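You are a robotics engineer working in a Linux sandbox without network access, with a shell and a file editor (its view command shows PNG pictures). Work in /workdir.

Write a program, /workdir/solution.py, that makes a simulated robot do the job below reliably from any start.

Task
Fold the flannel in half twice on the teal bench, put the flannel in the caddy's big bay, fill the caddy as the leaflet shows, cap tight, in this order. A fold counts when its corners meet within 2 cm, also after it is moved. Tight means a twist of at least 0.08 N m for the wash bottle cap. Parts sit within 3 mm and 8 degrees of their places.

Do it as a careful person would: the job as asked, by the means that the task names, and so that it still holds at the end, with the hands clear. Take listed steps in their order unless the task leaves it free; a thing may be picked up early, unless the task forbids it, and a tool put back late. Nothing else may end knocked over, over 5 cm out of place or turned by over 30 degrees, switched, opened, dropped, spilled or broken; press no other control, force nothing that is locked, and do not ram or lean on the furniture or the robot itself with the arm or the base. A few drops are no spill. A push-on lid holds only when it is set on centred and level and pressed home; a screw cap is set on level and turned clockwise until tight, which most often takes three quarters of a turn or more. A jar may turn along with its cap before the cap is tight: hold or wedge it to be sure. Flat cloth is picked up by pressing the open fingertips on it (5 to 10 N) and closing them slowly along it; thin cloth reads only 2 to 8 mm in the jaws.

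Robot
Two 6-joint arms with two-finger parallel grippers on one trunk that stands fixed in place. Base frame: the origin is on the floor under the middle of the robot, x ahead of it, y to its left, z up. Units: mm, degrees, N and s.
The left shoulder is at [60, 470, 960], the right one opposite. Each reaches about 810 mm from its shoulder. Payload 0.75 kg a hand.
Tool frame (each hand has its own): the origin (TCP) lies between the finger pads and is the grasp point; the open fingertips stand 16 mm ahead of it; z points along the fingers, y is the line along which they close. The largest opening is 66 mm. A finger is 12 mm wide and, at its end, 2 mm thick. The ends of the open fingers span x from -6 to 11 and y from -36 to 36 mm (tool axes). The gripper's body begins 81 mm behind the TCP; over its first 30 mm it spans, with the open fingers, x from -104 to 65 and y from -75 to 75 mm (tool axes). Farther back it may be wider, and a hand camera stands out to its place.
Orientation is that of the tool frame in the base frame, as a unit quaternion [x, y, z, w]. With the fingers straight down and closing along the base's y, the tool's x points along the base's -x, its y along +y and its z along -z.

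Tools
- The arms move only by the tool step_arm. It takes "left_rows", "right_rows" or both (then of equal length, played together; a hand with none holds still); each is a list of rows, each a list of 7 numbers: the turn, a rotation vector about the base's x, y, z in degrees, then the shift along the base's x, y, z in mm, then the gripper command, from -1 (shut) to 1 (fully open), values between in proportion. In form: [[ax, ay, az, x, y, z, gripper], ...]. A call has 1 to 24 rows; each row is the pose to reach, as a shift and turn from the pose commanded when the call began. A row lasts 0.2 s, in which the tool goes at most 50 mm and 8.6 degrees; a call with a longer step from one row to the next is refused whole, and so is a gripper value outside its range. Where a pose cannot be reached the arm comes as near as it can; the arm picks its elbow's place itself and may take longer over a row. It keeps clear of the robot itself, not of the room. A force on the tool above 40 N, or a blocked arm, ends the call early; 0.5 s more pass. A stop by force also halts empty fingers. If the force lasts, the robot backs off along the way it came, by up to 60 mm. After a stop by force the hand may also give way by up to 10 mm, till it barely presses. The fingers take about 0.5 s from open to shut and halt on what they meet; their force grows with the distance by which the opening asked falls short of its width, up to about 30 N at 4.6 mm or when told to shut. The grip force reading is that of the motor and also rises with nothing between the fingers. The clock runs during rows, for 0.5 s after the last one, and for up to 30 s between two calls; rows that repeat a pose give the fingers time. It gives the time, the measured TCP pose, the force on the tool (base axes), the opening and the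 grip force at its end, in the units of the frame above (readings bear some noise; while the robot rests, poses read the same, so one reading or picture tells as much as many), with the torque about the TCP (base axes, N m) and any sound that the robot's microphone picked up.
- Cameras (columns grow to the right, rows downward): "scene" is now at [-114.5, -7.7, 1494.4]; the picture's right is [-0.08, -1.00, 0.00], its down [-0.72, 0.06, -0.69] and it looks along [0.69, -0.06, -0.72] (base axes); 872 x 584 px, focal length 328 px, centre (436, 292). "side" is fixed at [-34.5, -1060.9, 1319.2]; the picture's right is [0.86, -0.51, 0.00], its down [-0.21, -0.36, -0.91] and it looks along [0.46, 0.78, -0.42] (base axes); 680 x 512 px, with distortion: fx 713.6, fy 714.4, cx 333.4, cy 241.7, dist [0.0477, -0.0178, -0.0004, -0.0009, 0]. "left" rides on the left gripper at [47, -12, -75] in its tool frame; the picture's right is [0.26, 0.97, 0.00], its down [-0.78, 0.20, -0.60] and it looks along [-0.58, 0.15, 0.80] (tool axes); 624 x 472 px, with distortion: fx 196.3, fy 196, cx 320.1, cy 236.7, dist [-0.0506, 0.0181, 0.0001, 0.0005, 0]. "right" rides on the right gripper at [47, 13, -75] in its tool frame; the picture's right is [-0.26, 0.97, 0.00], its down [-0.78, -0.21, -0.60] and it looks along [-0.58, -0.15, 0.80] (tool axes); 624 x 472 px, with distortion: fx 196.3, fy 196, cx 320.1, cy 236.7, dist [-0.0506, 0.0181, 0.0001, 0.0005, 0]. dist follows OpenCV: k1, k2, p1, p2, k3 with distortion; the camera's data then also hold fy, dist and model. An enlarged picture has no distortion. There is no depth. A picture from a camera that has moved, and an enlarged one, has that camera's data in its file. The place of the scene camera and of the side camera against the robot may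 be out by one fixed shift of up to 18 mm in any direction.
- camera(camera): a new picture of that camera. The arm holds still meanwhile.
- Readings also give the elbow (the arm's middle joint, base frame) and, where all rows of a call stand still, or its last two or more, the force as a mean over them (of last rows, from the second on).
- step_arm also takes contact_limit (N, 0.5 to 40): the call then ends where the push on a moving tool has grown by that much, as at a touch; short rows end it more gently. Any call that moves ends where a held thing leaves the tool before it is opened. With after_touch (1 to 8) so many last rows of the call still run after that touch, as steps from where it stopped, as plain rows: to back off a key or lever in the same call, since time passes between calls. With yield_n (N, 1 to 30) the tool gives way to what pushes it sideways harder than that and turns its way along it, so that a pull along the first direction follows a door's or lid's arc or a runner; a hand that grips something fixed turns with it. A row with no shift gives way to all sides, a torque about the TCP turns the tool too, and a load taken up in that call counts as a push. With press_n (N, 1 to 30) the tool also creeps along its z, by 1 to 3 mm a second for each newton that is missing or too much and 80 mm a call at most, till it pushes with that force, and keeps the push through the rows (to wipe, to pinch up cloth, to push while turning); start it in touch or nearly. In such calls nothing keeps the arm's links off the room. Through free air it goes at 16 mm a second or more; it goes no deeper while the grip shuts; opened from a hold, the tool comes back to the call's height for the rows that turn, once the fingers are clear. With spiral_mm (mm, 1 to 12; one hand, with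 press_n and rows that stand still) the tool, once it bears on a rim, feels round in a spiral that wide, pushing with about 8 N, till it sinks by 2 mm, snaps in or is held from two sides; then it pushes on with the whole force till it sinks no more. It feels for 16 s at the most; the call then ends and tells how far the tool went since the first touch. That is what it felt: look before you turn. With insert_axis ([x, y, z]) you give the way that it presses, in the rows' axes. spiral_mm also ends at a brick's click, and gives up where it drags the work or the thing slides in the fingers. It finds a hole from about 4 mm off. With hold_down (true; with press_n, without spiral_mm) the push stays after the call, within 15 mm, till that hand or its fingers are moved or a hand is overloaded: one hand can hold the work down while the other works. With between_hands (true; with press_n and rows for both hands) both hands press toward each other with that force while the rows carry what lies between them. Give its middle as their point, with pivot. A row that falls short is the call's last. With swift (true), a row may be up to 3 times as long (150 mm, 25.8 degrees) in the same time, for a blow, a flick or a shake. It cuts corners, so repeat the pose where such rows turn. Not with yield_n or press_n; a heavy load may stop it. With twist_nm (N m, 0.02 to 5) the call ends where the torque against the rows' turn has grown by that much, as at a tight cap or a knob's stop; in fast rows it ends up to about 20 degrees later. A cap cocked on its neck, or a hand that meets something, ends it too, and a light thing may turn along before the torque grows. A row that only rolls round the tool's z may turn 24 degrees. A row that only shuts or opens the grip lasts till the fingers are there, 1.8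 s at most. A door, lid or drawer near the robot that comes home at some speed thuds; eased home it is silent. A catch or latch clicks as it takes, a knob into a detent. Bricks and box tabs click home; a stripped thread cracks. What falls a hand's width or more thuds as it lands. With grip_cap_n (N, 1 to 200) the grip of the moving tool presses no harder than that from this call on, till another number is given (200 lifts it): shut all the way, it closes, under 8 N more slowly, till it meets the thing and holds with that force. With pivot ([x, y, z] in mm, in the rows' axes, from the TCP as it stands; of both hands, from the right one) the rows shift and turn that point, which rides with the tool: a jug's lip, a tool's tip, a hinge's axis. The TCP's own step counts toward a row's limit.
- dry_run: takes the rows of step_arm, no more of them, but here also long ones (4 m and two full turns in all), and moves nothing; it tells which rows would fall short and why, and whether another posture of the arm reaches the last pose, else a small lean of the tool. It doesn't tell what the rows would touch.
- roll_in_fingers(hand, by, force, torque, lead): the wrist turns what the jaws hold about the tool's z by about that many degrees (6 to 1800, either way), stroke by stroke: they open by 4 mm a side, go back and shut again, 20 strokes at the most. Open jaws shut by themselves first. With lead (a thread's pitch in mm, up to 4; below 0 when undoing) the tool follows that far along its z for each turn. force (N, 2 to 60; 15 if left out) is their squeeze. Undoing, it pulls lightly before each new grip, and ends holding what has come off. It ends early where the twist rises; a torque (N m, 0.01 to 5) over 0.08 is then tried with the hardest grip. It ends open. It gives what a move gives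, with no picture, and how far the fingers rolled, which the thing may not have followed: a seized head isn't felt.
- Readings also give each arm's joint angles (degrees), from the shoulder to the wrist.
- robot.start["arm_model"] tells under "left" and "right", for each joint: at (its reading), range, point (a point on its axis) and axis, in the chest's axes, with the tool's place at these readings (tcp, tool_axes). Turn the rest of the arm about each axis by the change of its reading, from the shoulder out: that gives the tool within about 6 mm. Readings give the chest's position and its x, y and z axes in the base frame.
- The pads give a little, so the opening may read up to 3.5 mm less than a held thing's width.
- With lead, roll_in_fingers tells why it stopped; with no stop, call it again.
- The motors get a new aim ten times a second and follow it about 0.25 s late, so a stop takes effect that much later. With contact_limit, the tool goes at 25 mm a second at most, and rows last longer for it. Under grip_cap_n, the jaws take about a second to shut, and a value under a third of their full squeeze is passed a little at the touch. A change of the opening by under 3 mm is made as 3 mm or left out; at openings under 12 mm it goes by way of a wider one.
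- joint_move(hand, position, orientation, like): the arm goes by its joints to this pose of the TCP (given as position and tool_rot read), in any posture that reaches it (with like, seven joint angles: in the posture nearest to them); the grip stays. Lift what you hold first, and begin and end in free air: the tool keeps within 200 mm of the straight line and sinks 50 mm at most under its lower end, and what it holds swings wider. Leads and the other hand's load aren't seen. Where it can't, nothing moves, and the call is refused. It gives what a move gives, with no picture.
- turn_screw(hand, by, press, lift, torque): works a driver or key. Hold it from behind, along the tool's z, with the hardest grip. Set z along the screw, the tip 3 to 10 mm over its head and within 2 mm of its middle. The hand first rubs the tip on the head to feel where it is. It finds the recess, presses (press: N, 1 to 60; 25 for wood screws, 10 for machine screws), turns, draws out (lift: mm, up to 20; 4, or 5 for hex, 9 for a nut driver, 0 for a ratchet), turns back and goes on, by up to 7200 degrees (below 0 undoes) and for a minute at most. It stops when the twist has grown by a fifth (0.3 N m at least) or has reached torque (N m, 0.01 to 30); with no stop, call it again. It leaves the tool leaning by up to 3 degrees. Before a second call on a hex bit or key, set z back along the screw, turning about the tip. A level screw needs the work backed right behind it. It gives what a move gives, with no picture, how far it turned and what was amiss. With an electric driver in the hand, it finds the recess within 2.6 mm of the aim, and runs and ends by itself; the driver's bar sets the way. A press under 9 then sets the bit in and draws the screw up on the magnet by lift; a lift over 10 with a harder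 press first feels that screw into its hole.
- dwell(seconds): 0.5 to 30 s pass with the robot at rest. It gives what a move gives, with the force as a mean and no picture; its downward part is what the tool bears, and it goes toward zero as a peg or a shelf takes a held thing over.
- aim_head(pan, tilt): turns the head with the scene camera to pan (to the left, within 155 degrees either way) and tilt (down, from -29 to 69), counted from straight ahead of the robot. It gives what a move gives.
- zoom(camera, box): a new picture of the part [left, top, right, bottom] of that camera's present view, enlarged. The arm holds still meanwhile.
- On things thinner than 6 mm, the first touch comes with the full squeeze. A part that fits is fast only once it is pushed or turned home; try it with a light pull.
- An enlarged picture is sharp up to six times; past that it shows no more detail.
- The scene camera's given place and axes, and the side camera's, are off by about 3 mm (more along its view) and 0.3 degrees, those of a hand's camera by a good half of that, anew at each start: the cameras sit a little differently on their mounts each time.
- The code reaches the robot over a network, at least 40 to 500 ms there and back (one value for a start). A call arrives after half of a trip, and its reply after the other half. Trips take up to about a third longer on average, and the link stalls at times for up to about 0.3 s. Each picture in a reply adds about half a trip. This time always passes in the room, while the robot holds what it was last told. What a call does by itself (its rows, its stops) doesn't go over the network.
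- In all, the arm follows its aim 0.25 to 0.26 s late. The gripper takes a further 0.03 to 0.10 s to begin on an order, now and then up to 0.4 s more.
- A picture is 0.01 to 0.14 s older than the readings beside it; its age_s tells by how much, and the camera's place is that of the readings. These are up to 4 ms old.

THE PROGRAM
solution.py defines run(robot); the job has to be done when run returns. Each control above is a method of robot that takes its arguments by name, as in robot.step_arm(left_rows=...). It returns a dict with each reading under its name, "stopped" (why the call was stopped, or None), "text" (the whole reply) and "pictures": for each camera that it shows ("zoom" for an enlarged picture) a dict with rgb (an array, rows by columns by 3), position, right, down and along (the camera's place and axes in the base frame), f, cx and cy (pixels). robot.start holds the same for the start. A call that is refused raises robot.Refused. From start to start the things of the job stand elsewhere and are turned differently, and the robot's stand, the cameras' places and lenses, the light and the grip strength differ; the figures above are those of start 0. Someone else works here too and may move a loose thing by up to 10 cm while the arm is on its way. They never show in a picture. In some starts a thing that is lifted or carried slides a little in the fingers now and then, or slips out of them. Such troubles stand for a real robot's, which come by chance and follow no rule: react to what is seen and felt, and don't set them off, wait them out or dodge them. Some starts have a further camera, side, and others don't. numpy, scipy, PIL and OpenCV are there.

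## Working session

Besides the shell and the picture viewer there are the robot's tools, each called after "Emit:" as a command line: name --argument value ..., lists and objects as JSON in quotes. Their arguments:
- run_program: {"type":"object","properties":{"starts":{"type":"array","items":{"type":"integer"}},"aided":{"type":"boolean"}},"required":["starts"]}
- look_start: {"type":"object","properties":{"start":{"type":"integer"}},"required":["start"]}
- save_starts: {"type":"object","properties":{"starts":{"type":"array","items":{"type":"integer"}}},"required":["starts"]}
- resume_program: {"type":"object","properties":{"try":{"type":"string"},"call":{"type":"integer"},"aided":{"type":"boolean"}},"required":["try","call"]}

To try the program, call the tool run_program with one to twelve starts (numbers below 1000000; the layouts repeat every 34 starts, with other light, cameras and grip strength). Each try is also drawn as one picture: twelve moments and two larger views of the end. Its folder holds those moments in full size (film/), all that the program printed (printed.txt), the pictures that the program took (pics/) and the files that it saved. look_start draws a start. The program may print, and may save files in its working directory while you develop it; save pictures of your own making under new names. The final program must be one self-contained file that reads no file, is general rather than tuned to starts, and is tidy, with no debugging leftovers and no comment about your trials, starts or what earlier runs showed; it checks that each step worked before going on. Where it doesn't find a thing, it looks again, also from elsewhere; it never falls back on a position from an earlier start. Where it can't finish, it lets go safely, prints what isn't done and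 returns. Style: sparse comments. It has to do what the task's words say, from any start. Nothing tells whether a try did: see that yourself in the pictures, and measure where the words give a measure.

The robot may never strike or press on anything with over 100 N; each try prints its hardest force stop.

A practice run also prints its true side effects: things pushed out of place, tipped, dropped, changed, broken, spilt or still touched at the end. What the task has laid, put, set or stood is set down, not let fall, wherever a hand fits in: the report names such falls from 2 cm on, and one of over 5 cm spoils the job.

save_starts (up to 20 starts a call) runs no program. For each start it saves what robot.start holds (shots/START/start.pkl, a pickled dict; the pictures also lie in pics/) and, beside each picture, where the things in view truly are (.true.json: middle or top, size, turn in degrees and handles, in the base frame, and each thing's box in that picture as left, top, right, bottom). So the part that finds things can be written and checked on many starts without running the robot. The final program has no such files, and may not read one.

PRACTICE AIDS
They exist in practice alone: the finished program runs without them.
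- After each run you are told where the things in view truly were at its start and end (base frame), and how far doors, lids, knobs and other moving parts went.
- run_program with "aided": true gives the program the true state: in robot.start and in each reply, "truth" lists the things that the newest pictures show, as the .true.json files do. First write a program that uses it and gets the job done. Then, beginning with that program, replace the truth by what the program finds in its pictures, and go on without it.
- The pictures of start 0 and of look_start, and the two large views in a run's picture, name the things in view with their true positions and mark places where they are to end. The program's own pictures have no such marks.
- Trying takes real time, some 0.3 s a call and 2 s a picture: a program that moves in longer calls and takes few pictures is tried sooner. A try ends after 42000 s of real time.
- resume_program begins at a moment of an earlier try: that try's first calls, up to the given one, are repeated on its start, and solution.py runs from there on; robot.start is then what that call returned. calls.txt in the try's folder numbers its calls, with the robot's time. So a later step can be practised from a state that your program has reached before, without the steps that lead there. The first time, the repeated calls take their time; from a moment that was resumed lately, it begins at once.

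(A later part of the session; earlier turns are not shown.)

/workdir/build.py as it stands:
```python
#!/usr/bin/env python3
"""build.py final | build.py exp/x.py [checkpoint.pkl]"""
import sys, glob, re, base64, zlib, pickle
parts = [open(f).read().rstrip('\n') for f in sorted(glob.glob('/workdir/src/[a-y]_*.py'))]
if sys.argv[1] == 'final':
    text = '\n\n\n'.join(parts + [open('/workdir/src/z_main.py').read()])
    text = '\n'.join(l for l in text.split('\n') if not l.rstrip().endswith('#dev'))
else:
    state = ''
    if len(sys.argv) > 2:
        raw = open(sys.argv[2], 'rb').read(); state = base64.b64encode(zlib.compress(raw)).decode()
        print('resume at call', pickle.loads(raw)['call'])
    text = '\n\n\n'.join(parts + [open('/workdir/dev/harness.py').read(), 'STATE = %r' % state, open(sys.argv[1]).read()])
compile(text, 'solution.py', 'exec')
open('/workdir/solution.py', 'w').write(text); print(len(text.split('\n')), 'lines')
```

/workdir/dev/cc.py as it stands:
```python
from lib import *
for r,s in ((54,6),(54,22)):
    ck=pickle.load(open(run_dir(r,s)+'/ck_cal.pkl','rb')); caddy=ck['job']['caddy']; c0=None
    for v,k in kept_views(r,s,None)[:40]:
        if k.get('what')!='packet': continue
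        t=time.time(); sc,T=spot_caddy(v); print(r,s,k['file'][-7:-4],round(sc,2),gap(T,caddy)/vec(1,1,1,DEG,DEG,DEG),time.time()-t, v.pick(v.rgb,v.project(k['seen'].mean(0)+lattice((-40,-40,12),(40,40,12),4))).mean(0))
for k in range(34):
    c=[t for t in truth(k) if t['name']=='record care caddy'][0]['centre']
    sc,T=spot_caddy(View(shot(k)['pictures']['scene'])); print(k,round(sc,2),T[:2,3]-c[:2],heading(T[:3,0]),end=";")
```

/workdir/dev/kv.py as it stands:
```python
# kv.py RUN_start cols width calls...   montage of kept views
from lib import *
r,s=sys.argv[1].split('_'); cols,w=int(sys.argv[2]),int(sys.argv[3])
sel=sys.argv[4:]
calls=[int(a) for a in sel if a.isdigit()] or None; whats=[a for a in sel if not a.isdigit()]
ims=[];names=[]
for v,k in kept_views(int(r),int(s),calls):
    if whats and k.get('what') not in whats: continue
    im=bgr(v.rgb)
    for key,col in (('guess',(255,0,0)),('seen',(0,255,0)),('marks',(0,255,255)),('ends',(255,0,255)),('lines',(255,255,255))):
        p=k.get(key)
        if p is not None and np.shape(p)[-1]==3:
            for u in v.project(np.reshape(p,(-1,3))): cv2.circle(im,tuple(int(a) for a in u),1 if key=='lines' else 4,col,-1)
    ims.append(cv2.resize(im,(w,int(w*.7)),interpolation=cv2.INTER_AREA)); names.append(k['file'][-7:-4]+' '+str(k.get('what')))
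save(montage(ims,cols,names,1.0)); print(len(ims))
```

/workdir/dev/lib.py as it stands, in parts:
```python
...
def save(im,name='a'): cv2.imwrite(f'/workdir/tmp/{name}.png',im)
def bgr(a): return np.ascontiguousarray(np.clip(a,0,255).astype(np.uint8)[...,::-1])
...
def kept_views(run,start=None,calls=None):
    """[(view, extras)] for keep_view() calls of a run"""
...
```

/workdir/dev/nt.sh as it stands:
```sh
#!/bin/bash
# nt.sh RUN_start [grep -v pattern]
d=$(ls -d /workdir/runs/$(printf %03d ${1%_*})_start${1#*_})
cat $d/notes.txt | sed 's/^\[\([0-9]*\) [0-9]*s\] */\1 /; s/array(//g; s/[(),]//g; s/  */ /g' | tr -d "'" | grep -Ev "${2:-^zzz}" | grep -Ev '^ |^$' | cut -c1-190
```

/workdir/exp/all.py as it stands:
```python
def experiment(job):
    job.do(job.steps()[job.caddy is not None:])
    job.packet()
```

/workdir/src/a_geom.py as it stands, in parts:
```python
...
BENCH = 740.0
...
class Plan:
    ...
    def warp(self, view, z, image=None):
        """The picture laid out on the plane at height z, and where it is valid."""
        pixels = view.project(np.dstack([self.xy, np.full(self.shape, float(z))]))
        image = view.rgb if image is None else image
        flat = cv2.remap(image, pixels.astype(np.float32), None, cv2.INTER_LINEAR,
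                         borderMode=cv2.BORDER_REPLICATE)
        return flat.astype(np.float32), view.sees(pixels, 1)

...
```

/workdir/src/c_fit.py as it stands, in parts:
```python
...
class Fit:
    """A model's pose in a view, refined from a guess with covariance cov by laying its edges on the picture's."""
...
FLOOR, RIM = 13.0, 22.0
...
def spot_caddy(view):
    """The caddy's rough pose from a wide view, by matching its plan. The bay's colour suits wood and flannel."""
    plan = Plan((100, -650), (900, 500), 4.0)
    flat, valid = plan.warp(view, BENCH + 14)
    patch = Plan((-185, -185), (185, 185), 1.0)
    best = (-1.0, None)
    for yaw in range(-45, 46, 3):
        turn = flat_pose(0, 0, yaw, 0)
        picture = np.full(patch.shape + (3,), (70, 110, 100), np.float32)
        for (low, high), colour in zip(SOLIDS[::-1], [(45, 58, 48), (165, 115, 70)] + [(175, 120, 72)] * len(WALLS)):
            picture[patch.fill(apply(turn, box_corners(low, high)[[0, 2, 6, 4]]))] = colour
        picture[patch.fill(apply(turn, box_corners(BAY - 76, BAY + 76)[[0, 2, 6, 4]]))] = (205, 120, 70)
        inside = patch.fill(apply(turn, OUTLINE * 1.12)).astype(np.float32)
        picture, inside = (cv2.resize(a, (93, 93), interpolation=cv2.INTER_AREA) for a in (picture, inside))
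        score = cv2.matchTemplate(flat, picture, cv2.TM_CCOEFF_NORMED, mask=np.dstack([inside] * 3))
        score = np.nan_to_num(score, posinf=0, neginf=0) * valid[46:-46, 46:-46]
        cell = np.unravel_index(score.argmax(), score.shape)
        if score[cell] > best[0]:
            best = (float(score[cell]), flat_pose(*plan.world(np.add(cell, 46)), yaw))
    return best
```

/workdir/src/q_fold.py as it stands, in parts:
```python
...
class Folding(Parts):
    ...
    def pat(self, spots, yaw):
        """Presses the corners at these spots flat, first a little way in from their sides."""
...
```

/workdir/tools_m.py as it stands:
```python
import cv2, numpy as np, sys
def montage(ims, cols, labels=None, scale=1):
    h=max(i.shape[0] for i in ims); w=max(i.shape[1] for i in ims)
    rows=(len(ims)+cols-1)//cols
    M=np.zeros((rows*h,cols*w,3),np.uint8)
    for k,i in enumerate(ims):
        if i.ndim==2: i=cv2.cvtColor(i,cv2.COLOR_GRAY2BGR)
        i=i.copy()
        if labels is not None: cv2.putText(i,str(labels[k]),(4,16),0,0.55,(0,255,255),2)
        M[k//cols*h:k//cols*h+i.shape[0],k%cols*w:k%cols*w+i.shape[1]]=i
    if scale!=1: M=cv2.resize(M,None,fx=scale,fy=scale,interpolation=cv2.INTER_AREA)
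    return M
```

```bash
cd /workdir && python3 - <<'E'
p='src/c_fit.py'; s=open(p).read()
s=s.replace("flat, valid = plan.warp(view, BENCH + 14)","flat, valid = plan.warp(view, BENCH + RIM)")
open(p,'w').write(s)
E
cd dev; python3 cc.py | cut -c1-1200 | tail -4; cd ..
./build.py exp/all.py
```

```text
54 22 163 0.79 [-1.77  0.22  0.    0.    0.    0.03] 0.8029251098632812 [204.05 138.87  83.12]
54 22 190 0.71 [-1.77  0.22  0.    0.    0.    0.03] 0.8625509738922119 [219.27 147.52  88.28]
54 22 199 0.72 [-1.77  0.22  0.    0.    0.    0.03] 1.5906989574432373 [222.17 153.64  94.32]
0 0.73 [  5. -12.] 0.0;1 0.77 [5. 2.] 0.0;2 0.74 [9. 2.] 0.0;3 0.78 [-1.  4.] 0.0;4 0.76 [11.  0.] 0.0;5 0.75 [5. 0.] 0.0;6 0.75 [11. -8.] 0.0;7 0.79 [11. -4.] 0.0;8 0.76 [15. -8.] 0.0;9 0.78 [  5. -10.] 0.0;10 0.79 [13. -2.] 0.0;11 0.8 [15. -4.] 0.0;12 0.74 [13.  2.] 0.0;13 0.78 [3. 0.] 0.0;14 0.61 [ 5. -4.] 0.0;15 0.77 [ 9. -2.] 0.0;16 0.76 [ 11. -12.] 0.0;17 0.79 [13.  2.] 0.0;18 0.77 [9. 2.] 0.0;19 0.75 [ 9. -6.] 0.0;20 0.77 [11.  0.] 0.0;21 0.79 [1. 2.] 0.0;22 0.79 [ 9. -2.] 0.0;23 0.75 [ 5. -6.] 0.0;24 0.79 [11.  4.] 0.0;25 0.77 [15.  4.] 0.0;26 0.78 [13. -2.] 0.0;27 0.72 [ 7. -6.] 0.0;28 0.63 [ 7. -4.] 0.0;29 0.76 [11.  0.] 0.0;30 0.77 [ 9. -2.] 0.0;31 0.75 [ 9. -2.] 0.0;32 0.72 [ 9. -2.] 0.0;33 0.8 [ 5. -2.] 0.0;
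2196 lines
```

Emit:
run_program --starts '[13,5,7]' --aided true

```text
start 13: the program ran to its end; ended at 515 s after 277 calls; force stops 0; side effects: none; picture: runs/058_start13/film.png
truly, at the start (base frame, mm): flannel middle [407.0, 221.0, 741.0], its own corners [[224.0, 346.0, 741.0], [281.0, 50.0, 741.0], [580.0, 100.0, 741.0], [523.0, 397.0, 743.0]], 100% lying open; teal bench top [520.0, 80.0, 740.0], turned -90.0 degrees; caddy's big bay top [451.0, -70.0, 748.0], turned -90.0 degrees; velvet record brush middle [253.0, -323.0, 758.0], turned 102.0 degrees; record wash bottle middle [326.0, -277.0, 780.0], turned -84.0 degrees; record weight middle [357.0, -422.0, 758.0], turned 125.0 degrees; spindle adapter middle [404.0, -323.0, 749.0], turned 5.0 degrees; spindle adapter middle [646.0, -256.0, 749.0], turned -81.0 degrees; stylus brush middle [387.0, -259.0, 760.0], turned 34.0 degrees; wash bottle cap middle [611.0, -397.0, 749.0], turned 51.0 degrees; brush stand middle [495.0, -235.0, 749.0], turned 180.0 degrees; record care caddy middle [385.0, -70.0, 761.0], turned -90.0 degrees; leaflet middle [683.0, 13.0, 873.0], turned -87.0 degrees
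truly, at the end (base frame, mm): flannel middle [449.0, -71.0, 754.0], its own corners [[538.0, -10.0, 749.0], [532.0, -16.0, 764.0], [532.0, -30.0, 755.0], [499.0, -9.0, 749.0]], 26% lying open; teal bench top [520.0, 80.0, 740.0], turned -90.0 degrees; caddy's big bay top [451.0, -73.0, 748.0], turned -90.0 degrees; velvet record brush middle [253.0, -323.0, 758.0], turned 102.0 degrees; record wash bottle middle [326.0, -277.0, 780.0], turned -84.0 degrees; record weight middle [317.0, -12.0, 772.0], turned 169.0 degrees; spindle adapter middle [317.0, -75.0, 763.0], turned 95.0 degrees; spindle adapter middle [646.0, -256.0, 749.0], turned -81.0 degrees; stylus brush middle [387.0, -259.0, 760.0], turned 34.0 degrees; wash bottle cap middle [611.0, -397.0, 749.0], turned 51.0 degrees; brush stand middle [495.0, -235.0, 749.0], turned 180.0 degrees
Not done: fill the caddy; screw the cap on tight (the adapter was not found)

start 5: the program ran to its end; ended at 803 s after 483 calls; force stops 0; side effects: none; picture: runs/058_start5/film.png
truly, at the start (base frame, mm): flannel middle [511.0, 173.0, 741.0], its own corners [[325.0, 294.0, 741.0], [388.0, -1.0, 741.0], [686.0, 56.0, 741.0], [624.0, 352.0, 743.0]], 100% lying open; teal bench top [670.0, -20.0, 740.0], turned -90.0 degrees; caddy's big bay top [601.0, -170.0, 748.0], turned -90.0 degrees; velvet record brush middle [376.0, -417.0, 758.0], turned 109.0 degrees; record wash bottle middle [774.0, -379.0, 780.0], turned -127.0 degrees; record weight middle [617.0, -405.0, 758.0], turned -59.0 degrees; spindle adapter middle [705.0, -390.0, 749.0], turned -115.0 degrees; spindle adapter middle [484.0, -492.0, 749.0], turned -58.0 degrees; stylus brush middle [503.0, -429.0, 760.0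], turned -48.0 degrees; wash bottle cap middle [541.0, -359.0, 749.0], turned -131.0 degrees; record care caddy middle [535.0, -170.0, 761.0], turned -90.0 degrees
truly, at the end (base frame, mm): flannel middle [584.0, -170.0, 752.0], its own corners [[653.0, -93.0, 749.0], [646.0, -80.0, 751.0], [653.0, -103.0, 764.0], [639.0, -97.0, 749.0]], 28% lying open; teal bench top [670.0, -20.0, 740.0], turned -90.0 degrees; caddy's big bay top [602.0, -170.0, 748.0], turned -90.0 degrees; velvet record brush middle [405.0, -133.0, 772.0], turned -90.0 degrees; record wash bottle middle [409.0, -233.0, 794.0], turned -91.0 degrees; record weight middle [468.0, -109.0, 772.0], turned -15.0 degrees; spindle adapter middle [468.0, -174.0, 763.0], turned -99.0 degrees; spindle adapter middle [468.0, -173.0, 781.0], turned -58.0 degrees; stylus brush middle [474.0, -233.0, 774.0], turned -18.0 degrees; wash bottle cap middle [409.0, -233.0, 829.0], turned -117.0 degrees; brush stand middle [645.0, -335.0, 749.0], turned -180.0 degrees; record care caddy middle [536.0, -170.0, 761.0], turned -90.0 degrees

start 7: the program ran to its end; ended at 599 s after 366 calls; force stops 0; side effects: care bottle is still touched; picture: runs/058_start7/film.png
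truly, at the start (base frame, mm): flannel middle [402.0, 266.0, 741.0], its own corners [[246.0, 423.0, 741.0], [245.0, 121.0, 741.0], [549.0, 115.0, 741.0], [549.0, 417.0, 743.0]], 100% lying open; teal bench top [520.0, 80.0, 740.0], turned -90.0 degrees; caddy's big bay top [451.0, -70.0, 748.0], turned -90.0 degrees; velvet record brush middle [242.0, -269.0, 758.0], turned -115.0 degrees; record wash bottle middle [383.0, -223.0, 780.0], turned -107.0 degrees; record weight middle [517.0, -308.0, 758.0], turned -141.0 degrees; spindle adapter middle [575.0, -392.0, 749.0], turned -51.0 degrees; spindle adapter middle [320.0, -273.0, 749.0], turned -163.0 degrees; stylus brush middle [401.0, -404.0, 760.0], turned 43.0 degrees; wash bottle cap middle [670.0, -215.0, 749.0], turned -3.0 degrees; brush stand middle [495.0, -235.0, 749.0], turned 180.0 degrees; record care caddy middle [385.0, -70.0, 761.0], turned -90.0 degrees
truly, at the end (base frame, mm): flannel middle [457.0, -81.0, 752.0], its own corners [[526.0, -2.0, 751.0], [525.0, -2.0, 759.0], [528.0, -17.0, 760.0], [518.0, -5.0, 749.0]], 26% lying open; teal bench top [520.0, 80.0, 740.0], turned -90.0 degrees; caddy's big bay top [451.0, -74.0, 748.0], turned -91.0 degrees; velvet record brush middle [254.0, -34.0, 772.0], turned -91.0 degrees; record wash bottle middle [424.0, -315.0, 767.0], turned 37.0 degrees; record weight middle [317.0, -11.0, 772.0], turned -99.0 degrees; spindle adapter middle [316.0, -76.0, 763.0], turned -6.0 degrees; spindle adapter middle [317.0, -75.0, 781.0], turned -134.0 degrees; stylus brush middle [322.0, -136.0, 774.0], turned 72.0 degrees; wash bottle cap middle [670.0, -215.0, 749.0], turned -3.0 degrees; brush stand middle [495.0, -235.0, 749.0], turned 180.0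 degrees; record care caddy middle [384.0, -73.0, 761.0], turned -91.0 degrees
 __init__
    self.cov = np.linalg.inv(self.info + prior)
                             ^^^^^^^^^
AttributeError: 'Fit' object has no attribute 'info'
```

```bash
cd /workdir
dev/nt.sh 58_13 'sight|settle|press|survey|closely|caddy |in hand|stock' | cut -c1-200
```

```text
31 CHECKPOINT cal
32 outline [[215.0 347.0] [271.0 53.0] [568.0 104.0] [514.0 399.0]] [315.15 307.82] 10.19
32 TRUE flannel [[224 346 1] [281 50 1] [580 100 1] [523 397 3]] top 4.00 AB 303 DC 303 max 433
36 towed [50.13 0. 0. ] [-8.5 1.2 8.7] 0.51
40 outline [[269.0 394.0] [269.0 95.0] [571.0 92.0] [571.0 389.0]] [305. 310.] -0.38
40 TRUE flannel [[278 393 1] [279 91 1] [583 89 1] [582 387 2]] top 4.00 AB 304 DC 304 max 431
43 corner left [272.69 395.78] [3.63 2.18]
44 corner right [270.29 93.94] [ 1.23 -0.65]
47 tips [left [ 1.56 -0.63 1.3 ] right [1.51 0.46 1.53]]
48 shut 2.70 2.70
49 pinched 2.70 2.70 []
52 corner left [444.96 378.25] [-6.3 -0. ]
53 corner right [448.15 76.18] [ 0. -2.8]
55 corner left [446.36 377.55] [ 1.4 -0.7]
56 corner right [445.35 75.48] [-2.8 -0.7]
57 TRUE over [[404 379 12] [406 81 8] [447 77 1] [444 378 2]] top 27.00 AB 41 DC 42 max 305
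57 over 0.81 [[463.1 373.4] [446.9 74.5]] [[-16.7 4.2] [-1.5 0.9]] -9.10 1.96
60 corner left [446.36 377.55] [-0. -0.]
61 corner right [443.95 74.78] [-1.4 -0.7]
62 TRUE over [[393 382 13] [402 88 11] [446 76 1] [444 379 3]] top 30.00 AB 52 DC 47 max 311
62 over 0.82 [[453.6 379.2] [447.8 80.0]] [[-7.3 -1.7] [-3.8 -5.2]] -5.60 -0.31
65 corner left [445.66 377.55] [-0.7 -0. ]
66 corner right [446.05 75.48] [2.1 0.7]
67 TRUE over [[387 382 13] [393 86 9] [449 77 1] [444 379 3]] top 26.00 AB 58 DC 57 max 311
67 over 0.83 [[450.0 379.7] [447.3 80.4]] [[-4.3 -2.2] [-1.3 -5.0]] -2.85 -0.39
70 corner left [445.66 377.55] [-0. -0.]
71 corner right [446.75 76.18] [0.7 0.7]
72 TRUE over [[385 382 12] [390 84 9] [449 77 1] [444 379 2]] top 26.00 AB 60 DC 60 max 312
72 over 0.84 [[449.3 379.6] [446.5 80.3]] [[-3.6 -2.0] [0.3 -4.1]] -1.72 -0.21
72 CHECKPOINT over1
77 TRUE unrolled [[437 379 17] [448 97 8] [451 78 1] [443 379 1]] top 17.00 AB 17 DC 20 max 302
85 CHECKPOINT fold1
90 outline [[309.0 377.0] [307.0 72.0] [447.0 80.0] [445.0 383.0]] [148.83 309.87] 0.91
90 TRUE flannel [[439 380 17] [448 97 8] [452 79 1] [445 379 1]] top 17.00 AB 17 DC 20 max 302
97 slid [left [-10.3 6.4 7.8] right [ 5.8 10.8 -0.9]]
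98 CHECKPOINT turned
103 outline [[294.0 222.0] [314.0 75.0] [629.0 167.0] [591.0 243.0]] [330.51 148.39] 11.57
103 TRUE flannel [[596 159 40] [328 79 5] [316 75 1] [579 196 10]] top 40.00 AB 51 DC 13 max 295
106 corner left [292.36 212.24] [-1.7 -9.36]
107 corner right [313.23 72.98] [-0.82 -1.62]
109 tips [left [-0.08 2.59 2.58] right [ 2.63 -3.53 1.68]]
110 shut 4.30 7.00
112 corner left None
113 corner right None
113 pinched 4.30 6.20 []
116 corner left [452.51 219.74] [-2.8 -2.8]
117 corner right [448.07 87.65] [-1.4 16.8]
119 corner left [449.71 224.64] [-2.8 4.9]
120 corner right [445.97 81.35] [-2.1 -6.3]
121 TRUE over [[447 82 4] [410 87 15] [411 91 9] [426 138 1]] top 32.00 AB 60 DC 7 max 60
121 over 0.72 [[454.3 233.6] [441.0 82.4]] [[-4.6 -9.0] [4.9 -1.1]] 4.78 -0.32
124 corner left [448.31 227.44] [-1.4 2.8]
125 corner right [448.07 81.35] [ 2.1 -0. ]
126 TRUE over [[449 82 5] [416 88 16] [416 91 8] [426 138 1]] top 31.00 AB 61 DC 9 max 61
126 over 0.73 [[457.7 232.9] [444.2 81.7]] [[-9.4 -5.5] [3.9 -0.4]] 3.04 0.06
126 CHECKPOINT over2
132 TRUE unrolled [[448 81 1] [452 87 15] [447 86 12] [428 133 1]] top 22.00 AB 56 DC 6 max 56
142 CHECKPOINT fold2
147 follow 0.91 896 [-0.12 -0.04 0.26 0.01 0.04 -0.01]
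147 packet 0.4947827 [[-137.0 286.0] [-136.0 148.0] [13.0 156.0] [7.0 301.0]] [159.35 151.45] 2.98 -36.74
147 TRUE packet [[449 82 1] [456 88 14] [448 86 12] [429 134 1]] top 22.00 AB 56 DC 8 max 56
153 slid [left [ 5. -0.4 0.6] right [3.5 6.7 0.4]]
165 follow 0.91 896 [ 0.01 -0. 0.25 0.01 0.04 0. ]
165 packet 0.49768022 [[-114.0 311.0] [-154.0 175.0] [-11.0 127.0] [23.0 275.0]] [157.17 153.75] -15.65 65.33
165 TRUE packet [[471 199 1] [466 209 14] [465 201 15] [426 192 1]] top 21.00 AB 46 DC 8 max 46
170 slid [left [-6.7 1.4 7.9] right [-8.4 -8.9 6. ]]
182 follow 0.91 895 [-0.01 0. 0.27 0.01 0.04 -0. ]
182 packet 0.4962468 [[-71.0 295.0] [-88.0 157.0] [64.0 139.0] [65.0 290.0]] [159.2 153.49] -4.06 64.33
182 TRUE packet [[515 215 1] [509 224 13] [508 216 14] [473 199 1]] top 25.00 AB 45 DC 8 max 45
182 CHECKPOINT beside
191 crease 3.10
208 follow 0.91 854 [-0.27 -2.01 0.17 0.02 0.03 -0.45]
208 packet 0.49375793 [[-56.0 77.0] [-72.0 -59.0] [51.0 -88.0] [101.0 59.0]] [166.26 156.26] -11.74 68.91
208 TRUE packet [[532 -7 9] [526 -13 23] [527 -27 15] [493 -5 9]] top 35.00 AB 39 DC 16 max 41
217 follow 0.91 834 [ 0.06 -0.02 0.08 0.02 0.02 0.01]
217 packet 0.49956802 [[-59.0 80.0] [-81.0 -56.0] [54.0 -86.0] [101.0 59.0]] [163.45 159.32] -12.45 68.35
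217 TRUE packet [[529 -5 9] [523 -11 24] [523 -25 15] [490 -4 9]] top 33.00 AB 39 DC 17 max 40
217 CHECKPOINT stowed
228 pick weight 0.51 tilt 0.00 facing 14.99 29 28 True 30 0
235 gripped 26.90 32.70 [-0.1 -0.67 0.4 ]
241 entered [-0.08 0.24 9.56] 17.50 [ 0.6 0.5 -1.6]
242 down [-0.01 -0.52 -1.46] [-0.7 0.7 0.4]
245 SEATED weight -2.06
245 CHECKPOINT part1
245 pick adapter 22.41 tilt 0.00 facing -30.01 9.5 38 True 20 0
252 gripped 37.10 18.10 [0.35 0.15 1.19]
258 entered [-0.32 0.75 21.7 ] 29.50 [ 1. -0.1 1.7]
259 down [ 0.02 0.68 -0.77] [0.2 0.3 4.6]
262 SEATED adapter -0.40
262 CHECKPOINT part2
275 TROUBLE Traceback most recent call last:
<run_path>.Trouble: the adapter was not found
277 follow 0.91 838 [ 0.36 -0.18 0.17 0.02 0.03 -0.04]
277 packet 0.49954414 [[-59.0 81.0] [-81.0 -55.0] [54.0 -86.0] [100.0 47.0]] [169.76 154.56] -13.80 71.52
277 TRUE packet [[529 -5 9] [523 -11 24] [523 -25 15] [490 -4 9]] top 33.00 AB 39 DC 17 max 40
277 END wall 1099.45 cpu 35.50
```

```bash
cd /workdir/dev && python3 kv.py 58_13 4 440 flannel unrolled packet pressed
```

```text
13
```

View /workdir/tmp/a.png

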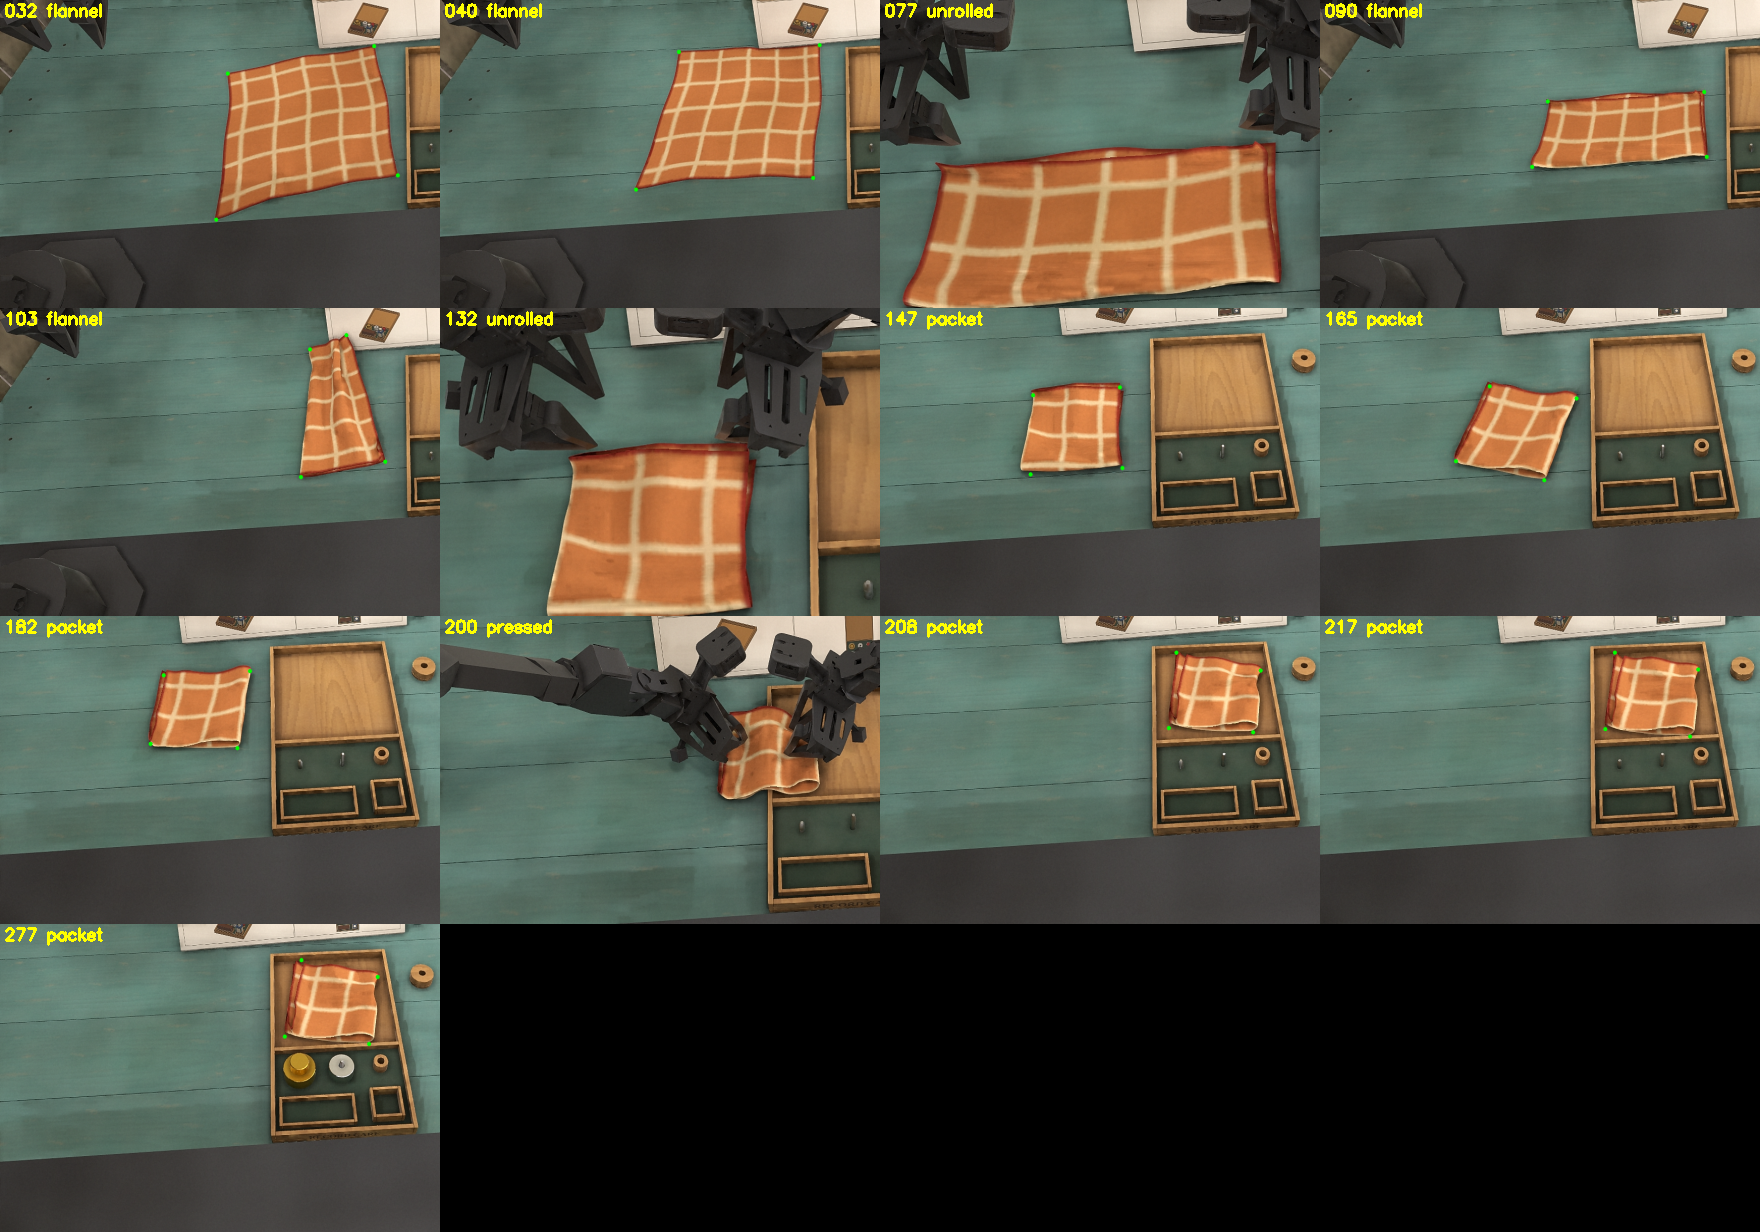

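```bash
cd /workdir && dev/nt.sh 58_5 'sight|settle|press|survey|closely|caddy |in hand|stock|corner|follow|entered|down|gripped|twist|CHECK|pick|tips|shut' | cut -c1-170;  dev/nt.sh 58_7 'sight|settle|press|survey|closely|caddy |in hand|stock|corner|follow|entered|down|gripped|twist|CHECK|pick|tips|shut' | cut -c1-170
```

```text
33 outline [[319.0 292.0] [382.0 0.0] [678.0 57.0] [617.0 351.0]] [315.42 307.78] 11.50
33 TRUE flannel [[320 294 1] [383 -1 1] [681 56 1] [619 352 3]] top 4.00 AB 305 DC 303 max 432
37 towed [28. 0. 0.] [-9.2 2. 9.1] 2.11
41 outline [[347.0 316.0] [380.0 18.0] [681.0 46.0] [649.0 345.0]] [314.96 308.05] 5.81
41 TRUE flannel [[348 318 1] [381 17 1] [684 45 1] [651 346 3]] top 3.00 AB 304 DC 304 max 433
50 pinched 2.80 2.80 []
58 TRUE over [[477 266 24] [477 -24 13] [516 -29 1] [512 273 2]] top 27.00 AB 42 DC 41 max 302
58 over 0.81 [[527.6 269.0] [514.1 -29.5]] [[-13.1 3.2] [0.4 -0.6]] -6.38 1.53
63 TRUE over [[468 271 15] [472 -22 11] [505 -30 1] [512 271 3]] top 24.00 AB 46 DC 35 max 304
63 over 0.81 [[524.9 270.8] [508.4 -27.5]] [[-10.4 -1.4] [-3.0 -1.9]] -6.69 0.38
68 TRUE over [[460 270 12] [467 -23 11] [502 -31 1] [512 271 3]] top 25.00 AB 53 DC 37 max 304
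68 over 0.84 [[522.4 270.6] [504.1 -27.5]] [[-7.9 -0.6] [-2.3 -2.5]] -5.06 0.24
73 TRUE over [[454 271 11] [460 -19 14] [499 -31 1] [517 268 3]] top 27.00 AB 64 DC 43 max 305
73 over 0.82 [[525.6 270.0] [500.6 -27.7]] [[-7.6 -2.7] [-1.5 -2.4]] -4.56 0.08
79 TRUE unrolled [[534 267 4] [496 -25 15] [494 -35 1] [530 263 2]] top 18.00 AB 6 DC 17 max 305
92 outline [[398.0 276.0] [355.0 -20.0] [503.0 -24.0] [536.0 261.0]] [149.82 307.04] -6.25
92 TRUE flannel [[539 264 3] [498 -24 14] [495 -34 1] [532 262 2]] top 19.00 AB 7 DC 17 max 301
99 slid [left [-10.9 6.6 7.6] right [-3.9 -9.6 7.1]]
105 outline [[378.0 130.0] [378.0 -15.0] [675.0 -23.0] [681.0 113.0]] [313.12 150.75] -2.02
105 TRUE flannel [[680 -23 3] [389 -20 10] [382 -16 1] [677 -16 2]] top 15.00 AB 8 DC 12 max 298
114 STOP stopped in row 2 left hand: the held thing left the tool; the commanded pose is now the measured one
121 STOP stopped in row 1 left hand: the held thing left the tool; the commanded pose is now the measured one
128 STOP stopped in row 2 left hand: the held thing left the tool; the commanded pose is now the measured one
139 pinched 9.60 2.80 []
147 TRUE over [[514 -36 15] [492 -25 47] [486 -25 16] [517 -29 2]] top 47.00 AB 15 DC 32 max 52
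147 over 0.79 [[530.0 121.9] [522.0 -29.9]] [[-13.1 -17.2] [-3.7 -5.4]] -1.54 -2.09
152 TRUE over [[519 -38 10] [487 -30 47] [482 -30 16] [518 -29 2]] top 47.00 AB 12 DC 31 max 55
152 over 0.80 [[531.5 112.1] [514.3 -38.9]] [[-14.6 -7.4] [8.2 1.5]] 5.74 0.91
157 TRUE over [[518 -37 13] [495 -26 47] [490 -26 16] [518 -28 2]] top 47.00 AB 14 DC 31 max 51
157 over 0.80 [[533.9 118.4] [523.8 -33.3]] [[-20.5 -13.7] [-2.7 -4.1]] -1.88 -1.40
162 TRUE over [[519 -37 12] [490 -30 46] [485 -30 16] [518 -28 2]] top 46.00 AB 13 DC 30 max 52
162 over 0.81 [[533.2 112.7] [517.9 -38.5]] [[-19.0 -8.0] [3.9 0.4]] 2.00 0.47
167 TRUE unrolled [[520 -40 1] [532 -34 3] [520 -34 15] [518 -28 2]] top 24.00 AB 12 DC 17 max 17
184 packet 0.5014429 [[-220.0 279.0] [-220.0 134.0] [-74.0 138.0] [-60.0 276.0]] [163.53 147. ] -1.26 -46.27
184 TRUE packet [[522 -39 1] [534 -32 2] [522 -33 14] [520 -26 1]] top 24.00 AB 13 DC 17 max 17
190 slid [left [1.2 1.1 2.3] right [-8.4 -5.8 7.4]]
202 packet 0.50228626 [[-191.0 297.0] [-233.0 150.0] [-80.0 123.0] [-65.0 265.0]] [161.93 157.17] -11.54 61.66
202 TRUE packet [[538 94 1] [534 107 2] [532 96 14] [525 93 1]] top 26.00 AB 13 DC 16 max 17
208 slid [left [-12.8 3.9 8. ] right [-9.8 -7.4 8.1]]
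220 packet 0.49912143 [[-112.0 298.0] [-133.0 151.0] [24.0 144.0] [18.0 288.0]] [162. 156.] -3.17 65.42
220 TRUE packet [[622 116 1] [615 128 3] [616 118 13] [609 113 1]] top 26.00 AB 13 DC 14 max 16
230 crease 1.90
245 packet 0.502326 [[-70.0 77.0] [-74.0 -76.0] [102.0 -76.0] [101.0 95.0]] [187.29 175.34] 1.28 80.07
245 TRUE packet [[653 -86 9] [646 -74 12] [655 -96 24] [640 -91 9]] top 36.00 AB 14 DC 27 max 27
253 packet 0.5024228 [[-83.0 72.0] [-82.0 -81.0] [69.0 -70.0] [42.0 91.0]] [155.11 167.09] 5.61 50.42
253 TRUE packet [[647 -93 9] [641 -80 11] [648 -103 24] [633 -97 9]] top 36.00 AB 15 DC 27 max 27
277 SEATED weight -2.27
301 SEATED adapter -0.06
318 SEATED adapter -0.16
335 SEATED stylus brush 1.23
366 SEATED velvet brush -0.92
383 SEATED bottle None
407 SEATED bottle 0.47
427 SEATED cap 1.59
441 CAP -1.36 0 [22.0 825.0 [408.0 -233.0 834.0] -90.0 754.0 [408.0 -233.0 794.0]]
450 CAP -3.32 0 [156.0 823.0 [408.0 -233.0 832.0] -91.0 754.0 [408.0 -233.0 794.0]]
461 CAP -5.32 0 [-69.0 821.0 [408.0 -234.0 830.0] -90.0 754.0 [408.0 -234.0 794.0]]
467 STOP stopped in row 20 right hand: the torque grew by the amount asked; the commanded pose is now the measured one
470 CAP -4.69 1 [-116.0 820.0 [409.0 -233.0 829.0] -90.0 754.0 [409.0 -233.0 794.0]]
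476 STOP stopped in row 4 right hand: the torque grew by the amount asked; the commanded pose is now the measured one
479 CAP -4.91 2 [-117.0 820.0 [409.0 -233.0 829.0] -91.0 754.0 [409.0 -233.0 794.0]]
483 packet 0.5016446 [[-83.0 76.0] [-120.0 -77.0] [69.0 -70.0] [42.0 91.0]] [197.83 167.56] 1.09 -139.03
483 TRUE packet [[647 -92 9] [640 -79 11] [647 -102 24] [633 -96 9]] top 36.00 AB 15 DC 27 max 27
483 END wall 1591.57 cpu 56.43
32 outline [[248.0 419.0] [246.0 121.0] [547.0 113.0] [550.0 413.0]] [311.57 309.48] -0.91
32 TRUE flannel [[246 423 1] [245 121 1] [549 115 1] [549 417 3]] top 4.00 AB 303 DC 304 max 432
37 towed [34.9 0. 0. ] [-8.3 2.6 9.4] -0.32
41 outline [[282.0 416.0] [279.0 119.0] [580.0 109.0] [585.0 408.0]] [316.71 306.26] -1.24
41 TRUE flannel [[280 420 1] [278 119 1] [582 110 1] [584 412 3]] top 4.00 AB 304 DC 304 max 433
53 pinched 2.20 2.20 []
61 TRUE over [[405 368 13] [408 72 10] [448 69 1] [443 371 2]] top 25.00 AB 40 DC 41 max 302
61 over 0.81 [[461.7 365.6] [448.5 67.9]] [[-17.4 5.8] [-1.3 -1.5]] -9.30 1.99
66 TRUE over [[391 371 13] [400 78 12] [448 69 1] [443 371 3]] top 28.00 AB 53 DC 50 max 308
66 over 0.82 [[451.2 372.3] [450.1 74.3]] [[-6.9 -1.6] [-2.9 -7.2]] -4.97 -0.46
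71 TRUE over [[387 371 13] [395 76 13] [448 69 1] [443 371 2]] top 28.00 AB 57 DC 55 max 308
71 over 0.81 [[451.2 370.9] [447.9 72.9]] [[-6.8 -0.2] [-0.7 -5.8]] -3.82 0.02
76 TRUE over [[383 371 12] [391 76 13] [451 69 1] [443 371 3]] top 27.00 AB 61 DC 62 max 310
76 over 0.81 [[449.4 371.9] [449.1 73.9]] [[-5.0 -0.5] [0.3 -6.1]] -2.45 -0.13
81 TRUE unrolled [[437 370 17] [448 75 13] [450 69 1] [443 371 1]] top 19.00 AB 17 DC 14 max 302
94 outline [[306.0 365.0] [305.0 64.0] [453.0 78.0] [442.0 372.0]] [150.5 308.03] 2.02
94 TRUE flannel [[436 370 17] [448 76 13] [451 70 1] [442 372 1]] top 19.00 AB 17 DC 14 max 302
102 slid [left [-9.5 5.6 5.7] right [ -4.2 -12.3 8.3]]
108 outline [[289.0 221.0] [300.0 74.0] [647.0 149.0] [646.0 213.0]] [361.27 151.25] 4.93
108 TRUE flannel [[601 111 13] [306 74 10] [302 74 1] [594 111 2]] top 25.00 AB 13 DC 10 max 302
119 pinched 4.20 6.10 []
127 TRUE over [[448 72 5] [408 79 18] [412 82 14] [442 79 2]] top 33.00 AB 10 DC 6 max 43
127 over 0.73 [[446.8 229.9] [444.5 78.2]] [[-0.8 -9.7] [1.6 -6.9]] 4.48 -2.46
132 TRUE over [[445 70 6] [410 72 16] [413 75 12] [440 78 2]] top 33.00 AB 10 DC 6 max 36
132 over 0.76 [[456.3 221.0] [444.4 69.7]] [[-11.7 -1.5] [1.7 0.9]] 0.27 0.57
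138 TRUE unrolled [[445 71 2] [455 71 11] [446 72 14] [440 79 1]] top 23.00 AB 9 DC 10 max 20
153 packet 0.50224686 [[-149.0 285.0] [-150.0 139.0] [-0.0 146.0] [-1.0 292.0]] [158.3 148.42] 1.36 -42.36
153 TRUE packet [[446 72 3] [456 72 11] [447 73 13] [441 80 1]] top 23.00 AB 10 DC 9 max 20
160 slid [left [ 5.2 -0.9 0.4] right [ 7.6 12.5 -0.2]]
172 packet 0.4996839 [[-133.0 304.0] [-164.0 165.0] [-18.0 126.0] [5.0 274.0]] [157.91 152.7 ] -12.16 70.34
172 TRUE packet [[461 194 2] [463 203 11] [461 195 13] [452 191 1]] top 25.00 AB 10 DC 8 max 19
179 slid [left [-6.1 1.5 7.2] right [ -9.4 -10.1 7.3]]
191 packet 0.49799395 [[-72.0 299.0] [-93.0 159.0] [59.0 136.0] [65.0 286.0]] [160.47 151.64] -6.21 70.87
191 TRUE packet [[522 207 3] [523 217 11] [522 208 13] [514 202 1]] top 23.00 AB 10 DC 9 max 20
201 crease 2.90
220 packet 0.52211523 [[-73.0 55.0] [-60.0 -81.0] [95.0 -75.0] [78.0 73.0]] [160.31 154.36] 4.46 61.02
220 TRUE packet [[529 -1 11] [527 -1 19] [531 -16 20] [521 -4 9]] top 30.00 AB 9 DC 16 max 19
241 SEATED weight -2.62
259 SEATED adapter -1.29
276 SEATED adapter -0.98
293 SEATED stylus brush 0.81
310 SEATED velvet brush -0.93
319 STOP stopped in row 7 right hand: the held thing left the tool; the commanded pose is now the measured one
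319 STOPPED bottle stopped in row 7 right hand: the held thing left the tool; the commanded pose is now the measured one
366 Traceback most recent call last:
AttributeError: Fit object has no attribute info
366 END wall 1133.13 cpu 47.02
```

```bash
cd /workdir/dev && cat > kv2.py <<'E'
# kv2.py cols width RUN_start:call,call ... [crop=x0,y0,x1,y1 fractions]
from lib import *
cols,w=int(sys.argv[1]),int(sys.argv[2]); ims=[];names=[]
for a in sys.argv[3:]:
    rs,sel=a.split(':'); r,s=rs.split('_'); sel=sel.split(',')
    calls=[int(x) for x in sel if x.isdigit()] or None; whats=[x for x in sel if not x.isdigit()]
    for v,k in kept_views(int(r),int(s),calls):
        if whats and k.get('what') not in whats: continue
        im=bgr(v.rgb); ims.append(cv2.resize(im,(w,int(w*.68)),interpolation=cv2.INTER_AREA)); names.append(rs+' '+k['file'][-7:-4]+' '+str(k.get('what')))
save(montage(ims,cols,names,1.0)); print(len(ims))
E
python3 kv2.py 3 600 58_13:77 58_5:unrolled,pressed 58_7:unrolled,pressed
```

```text
7
```

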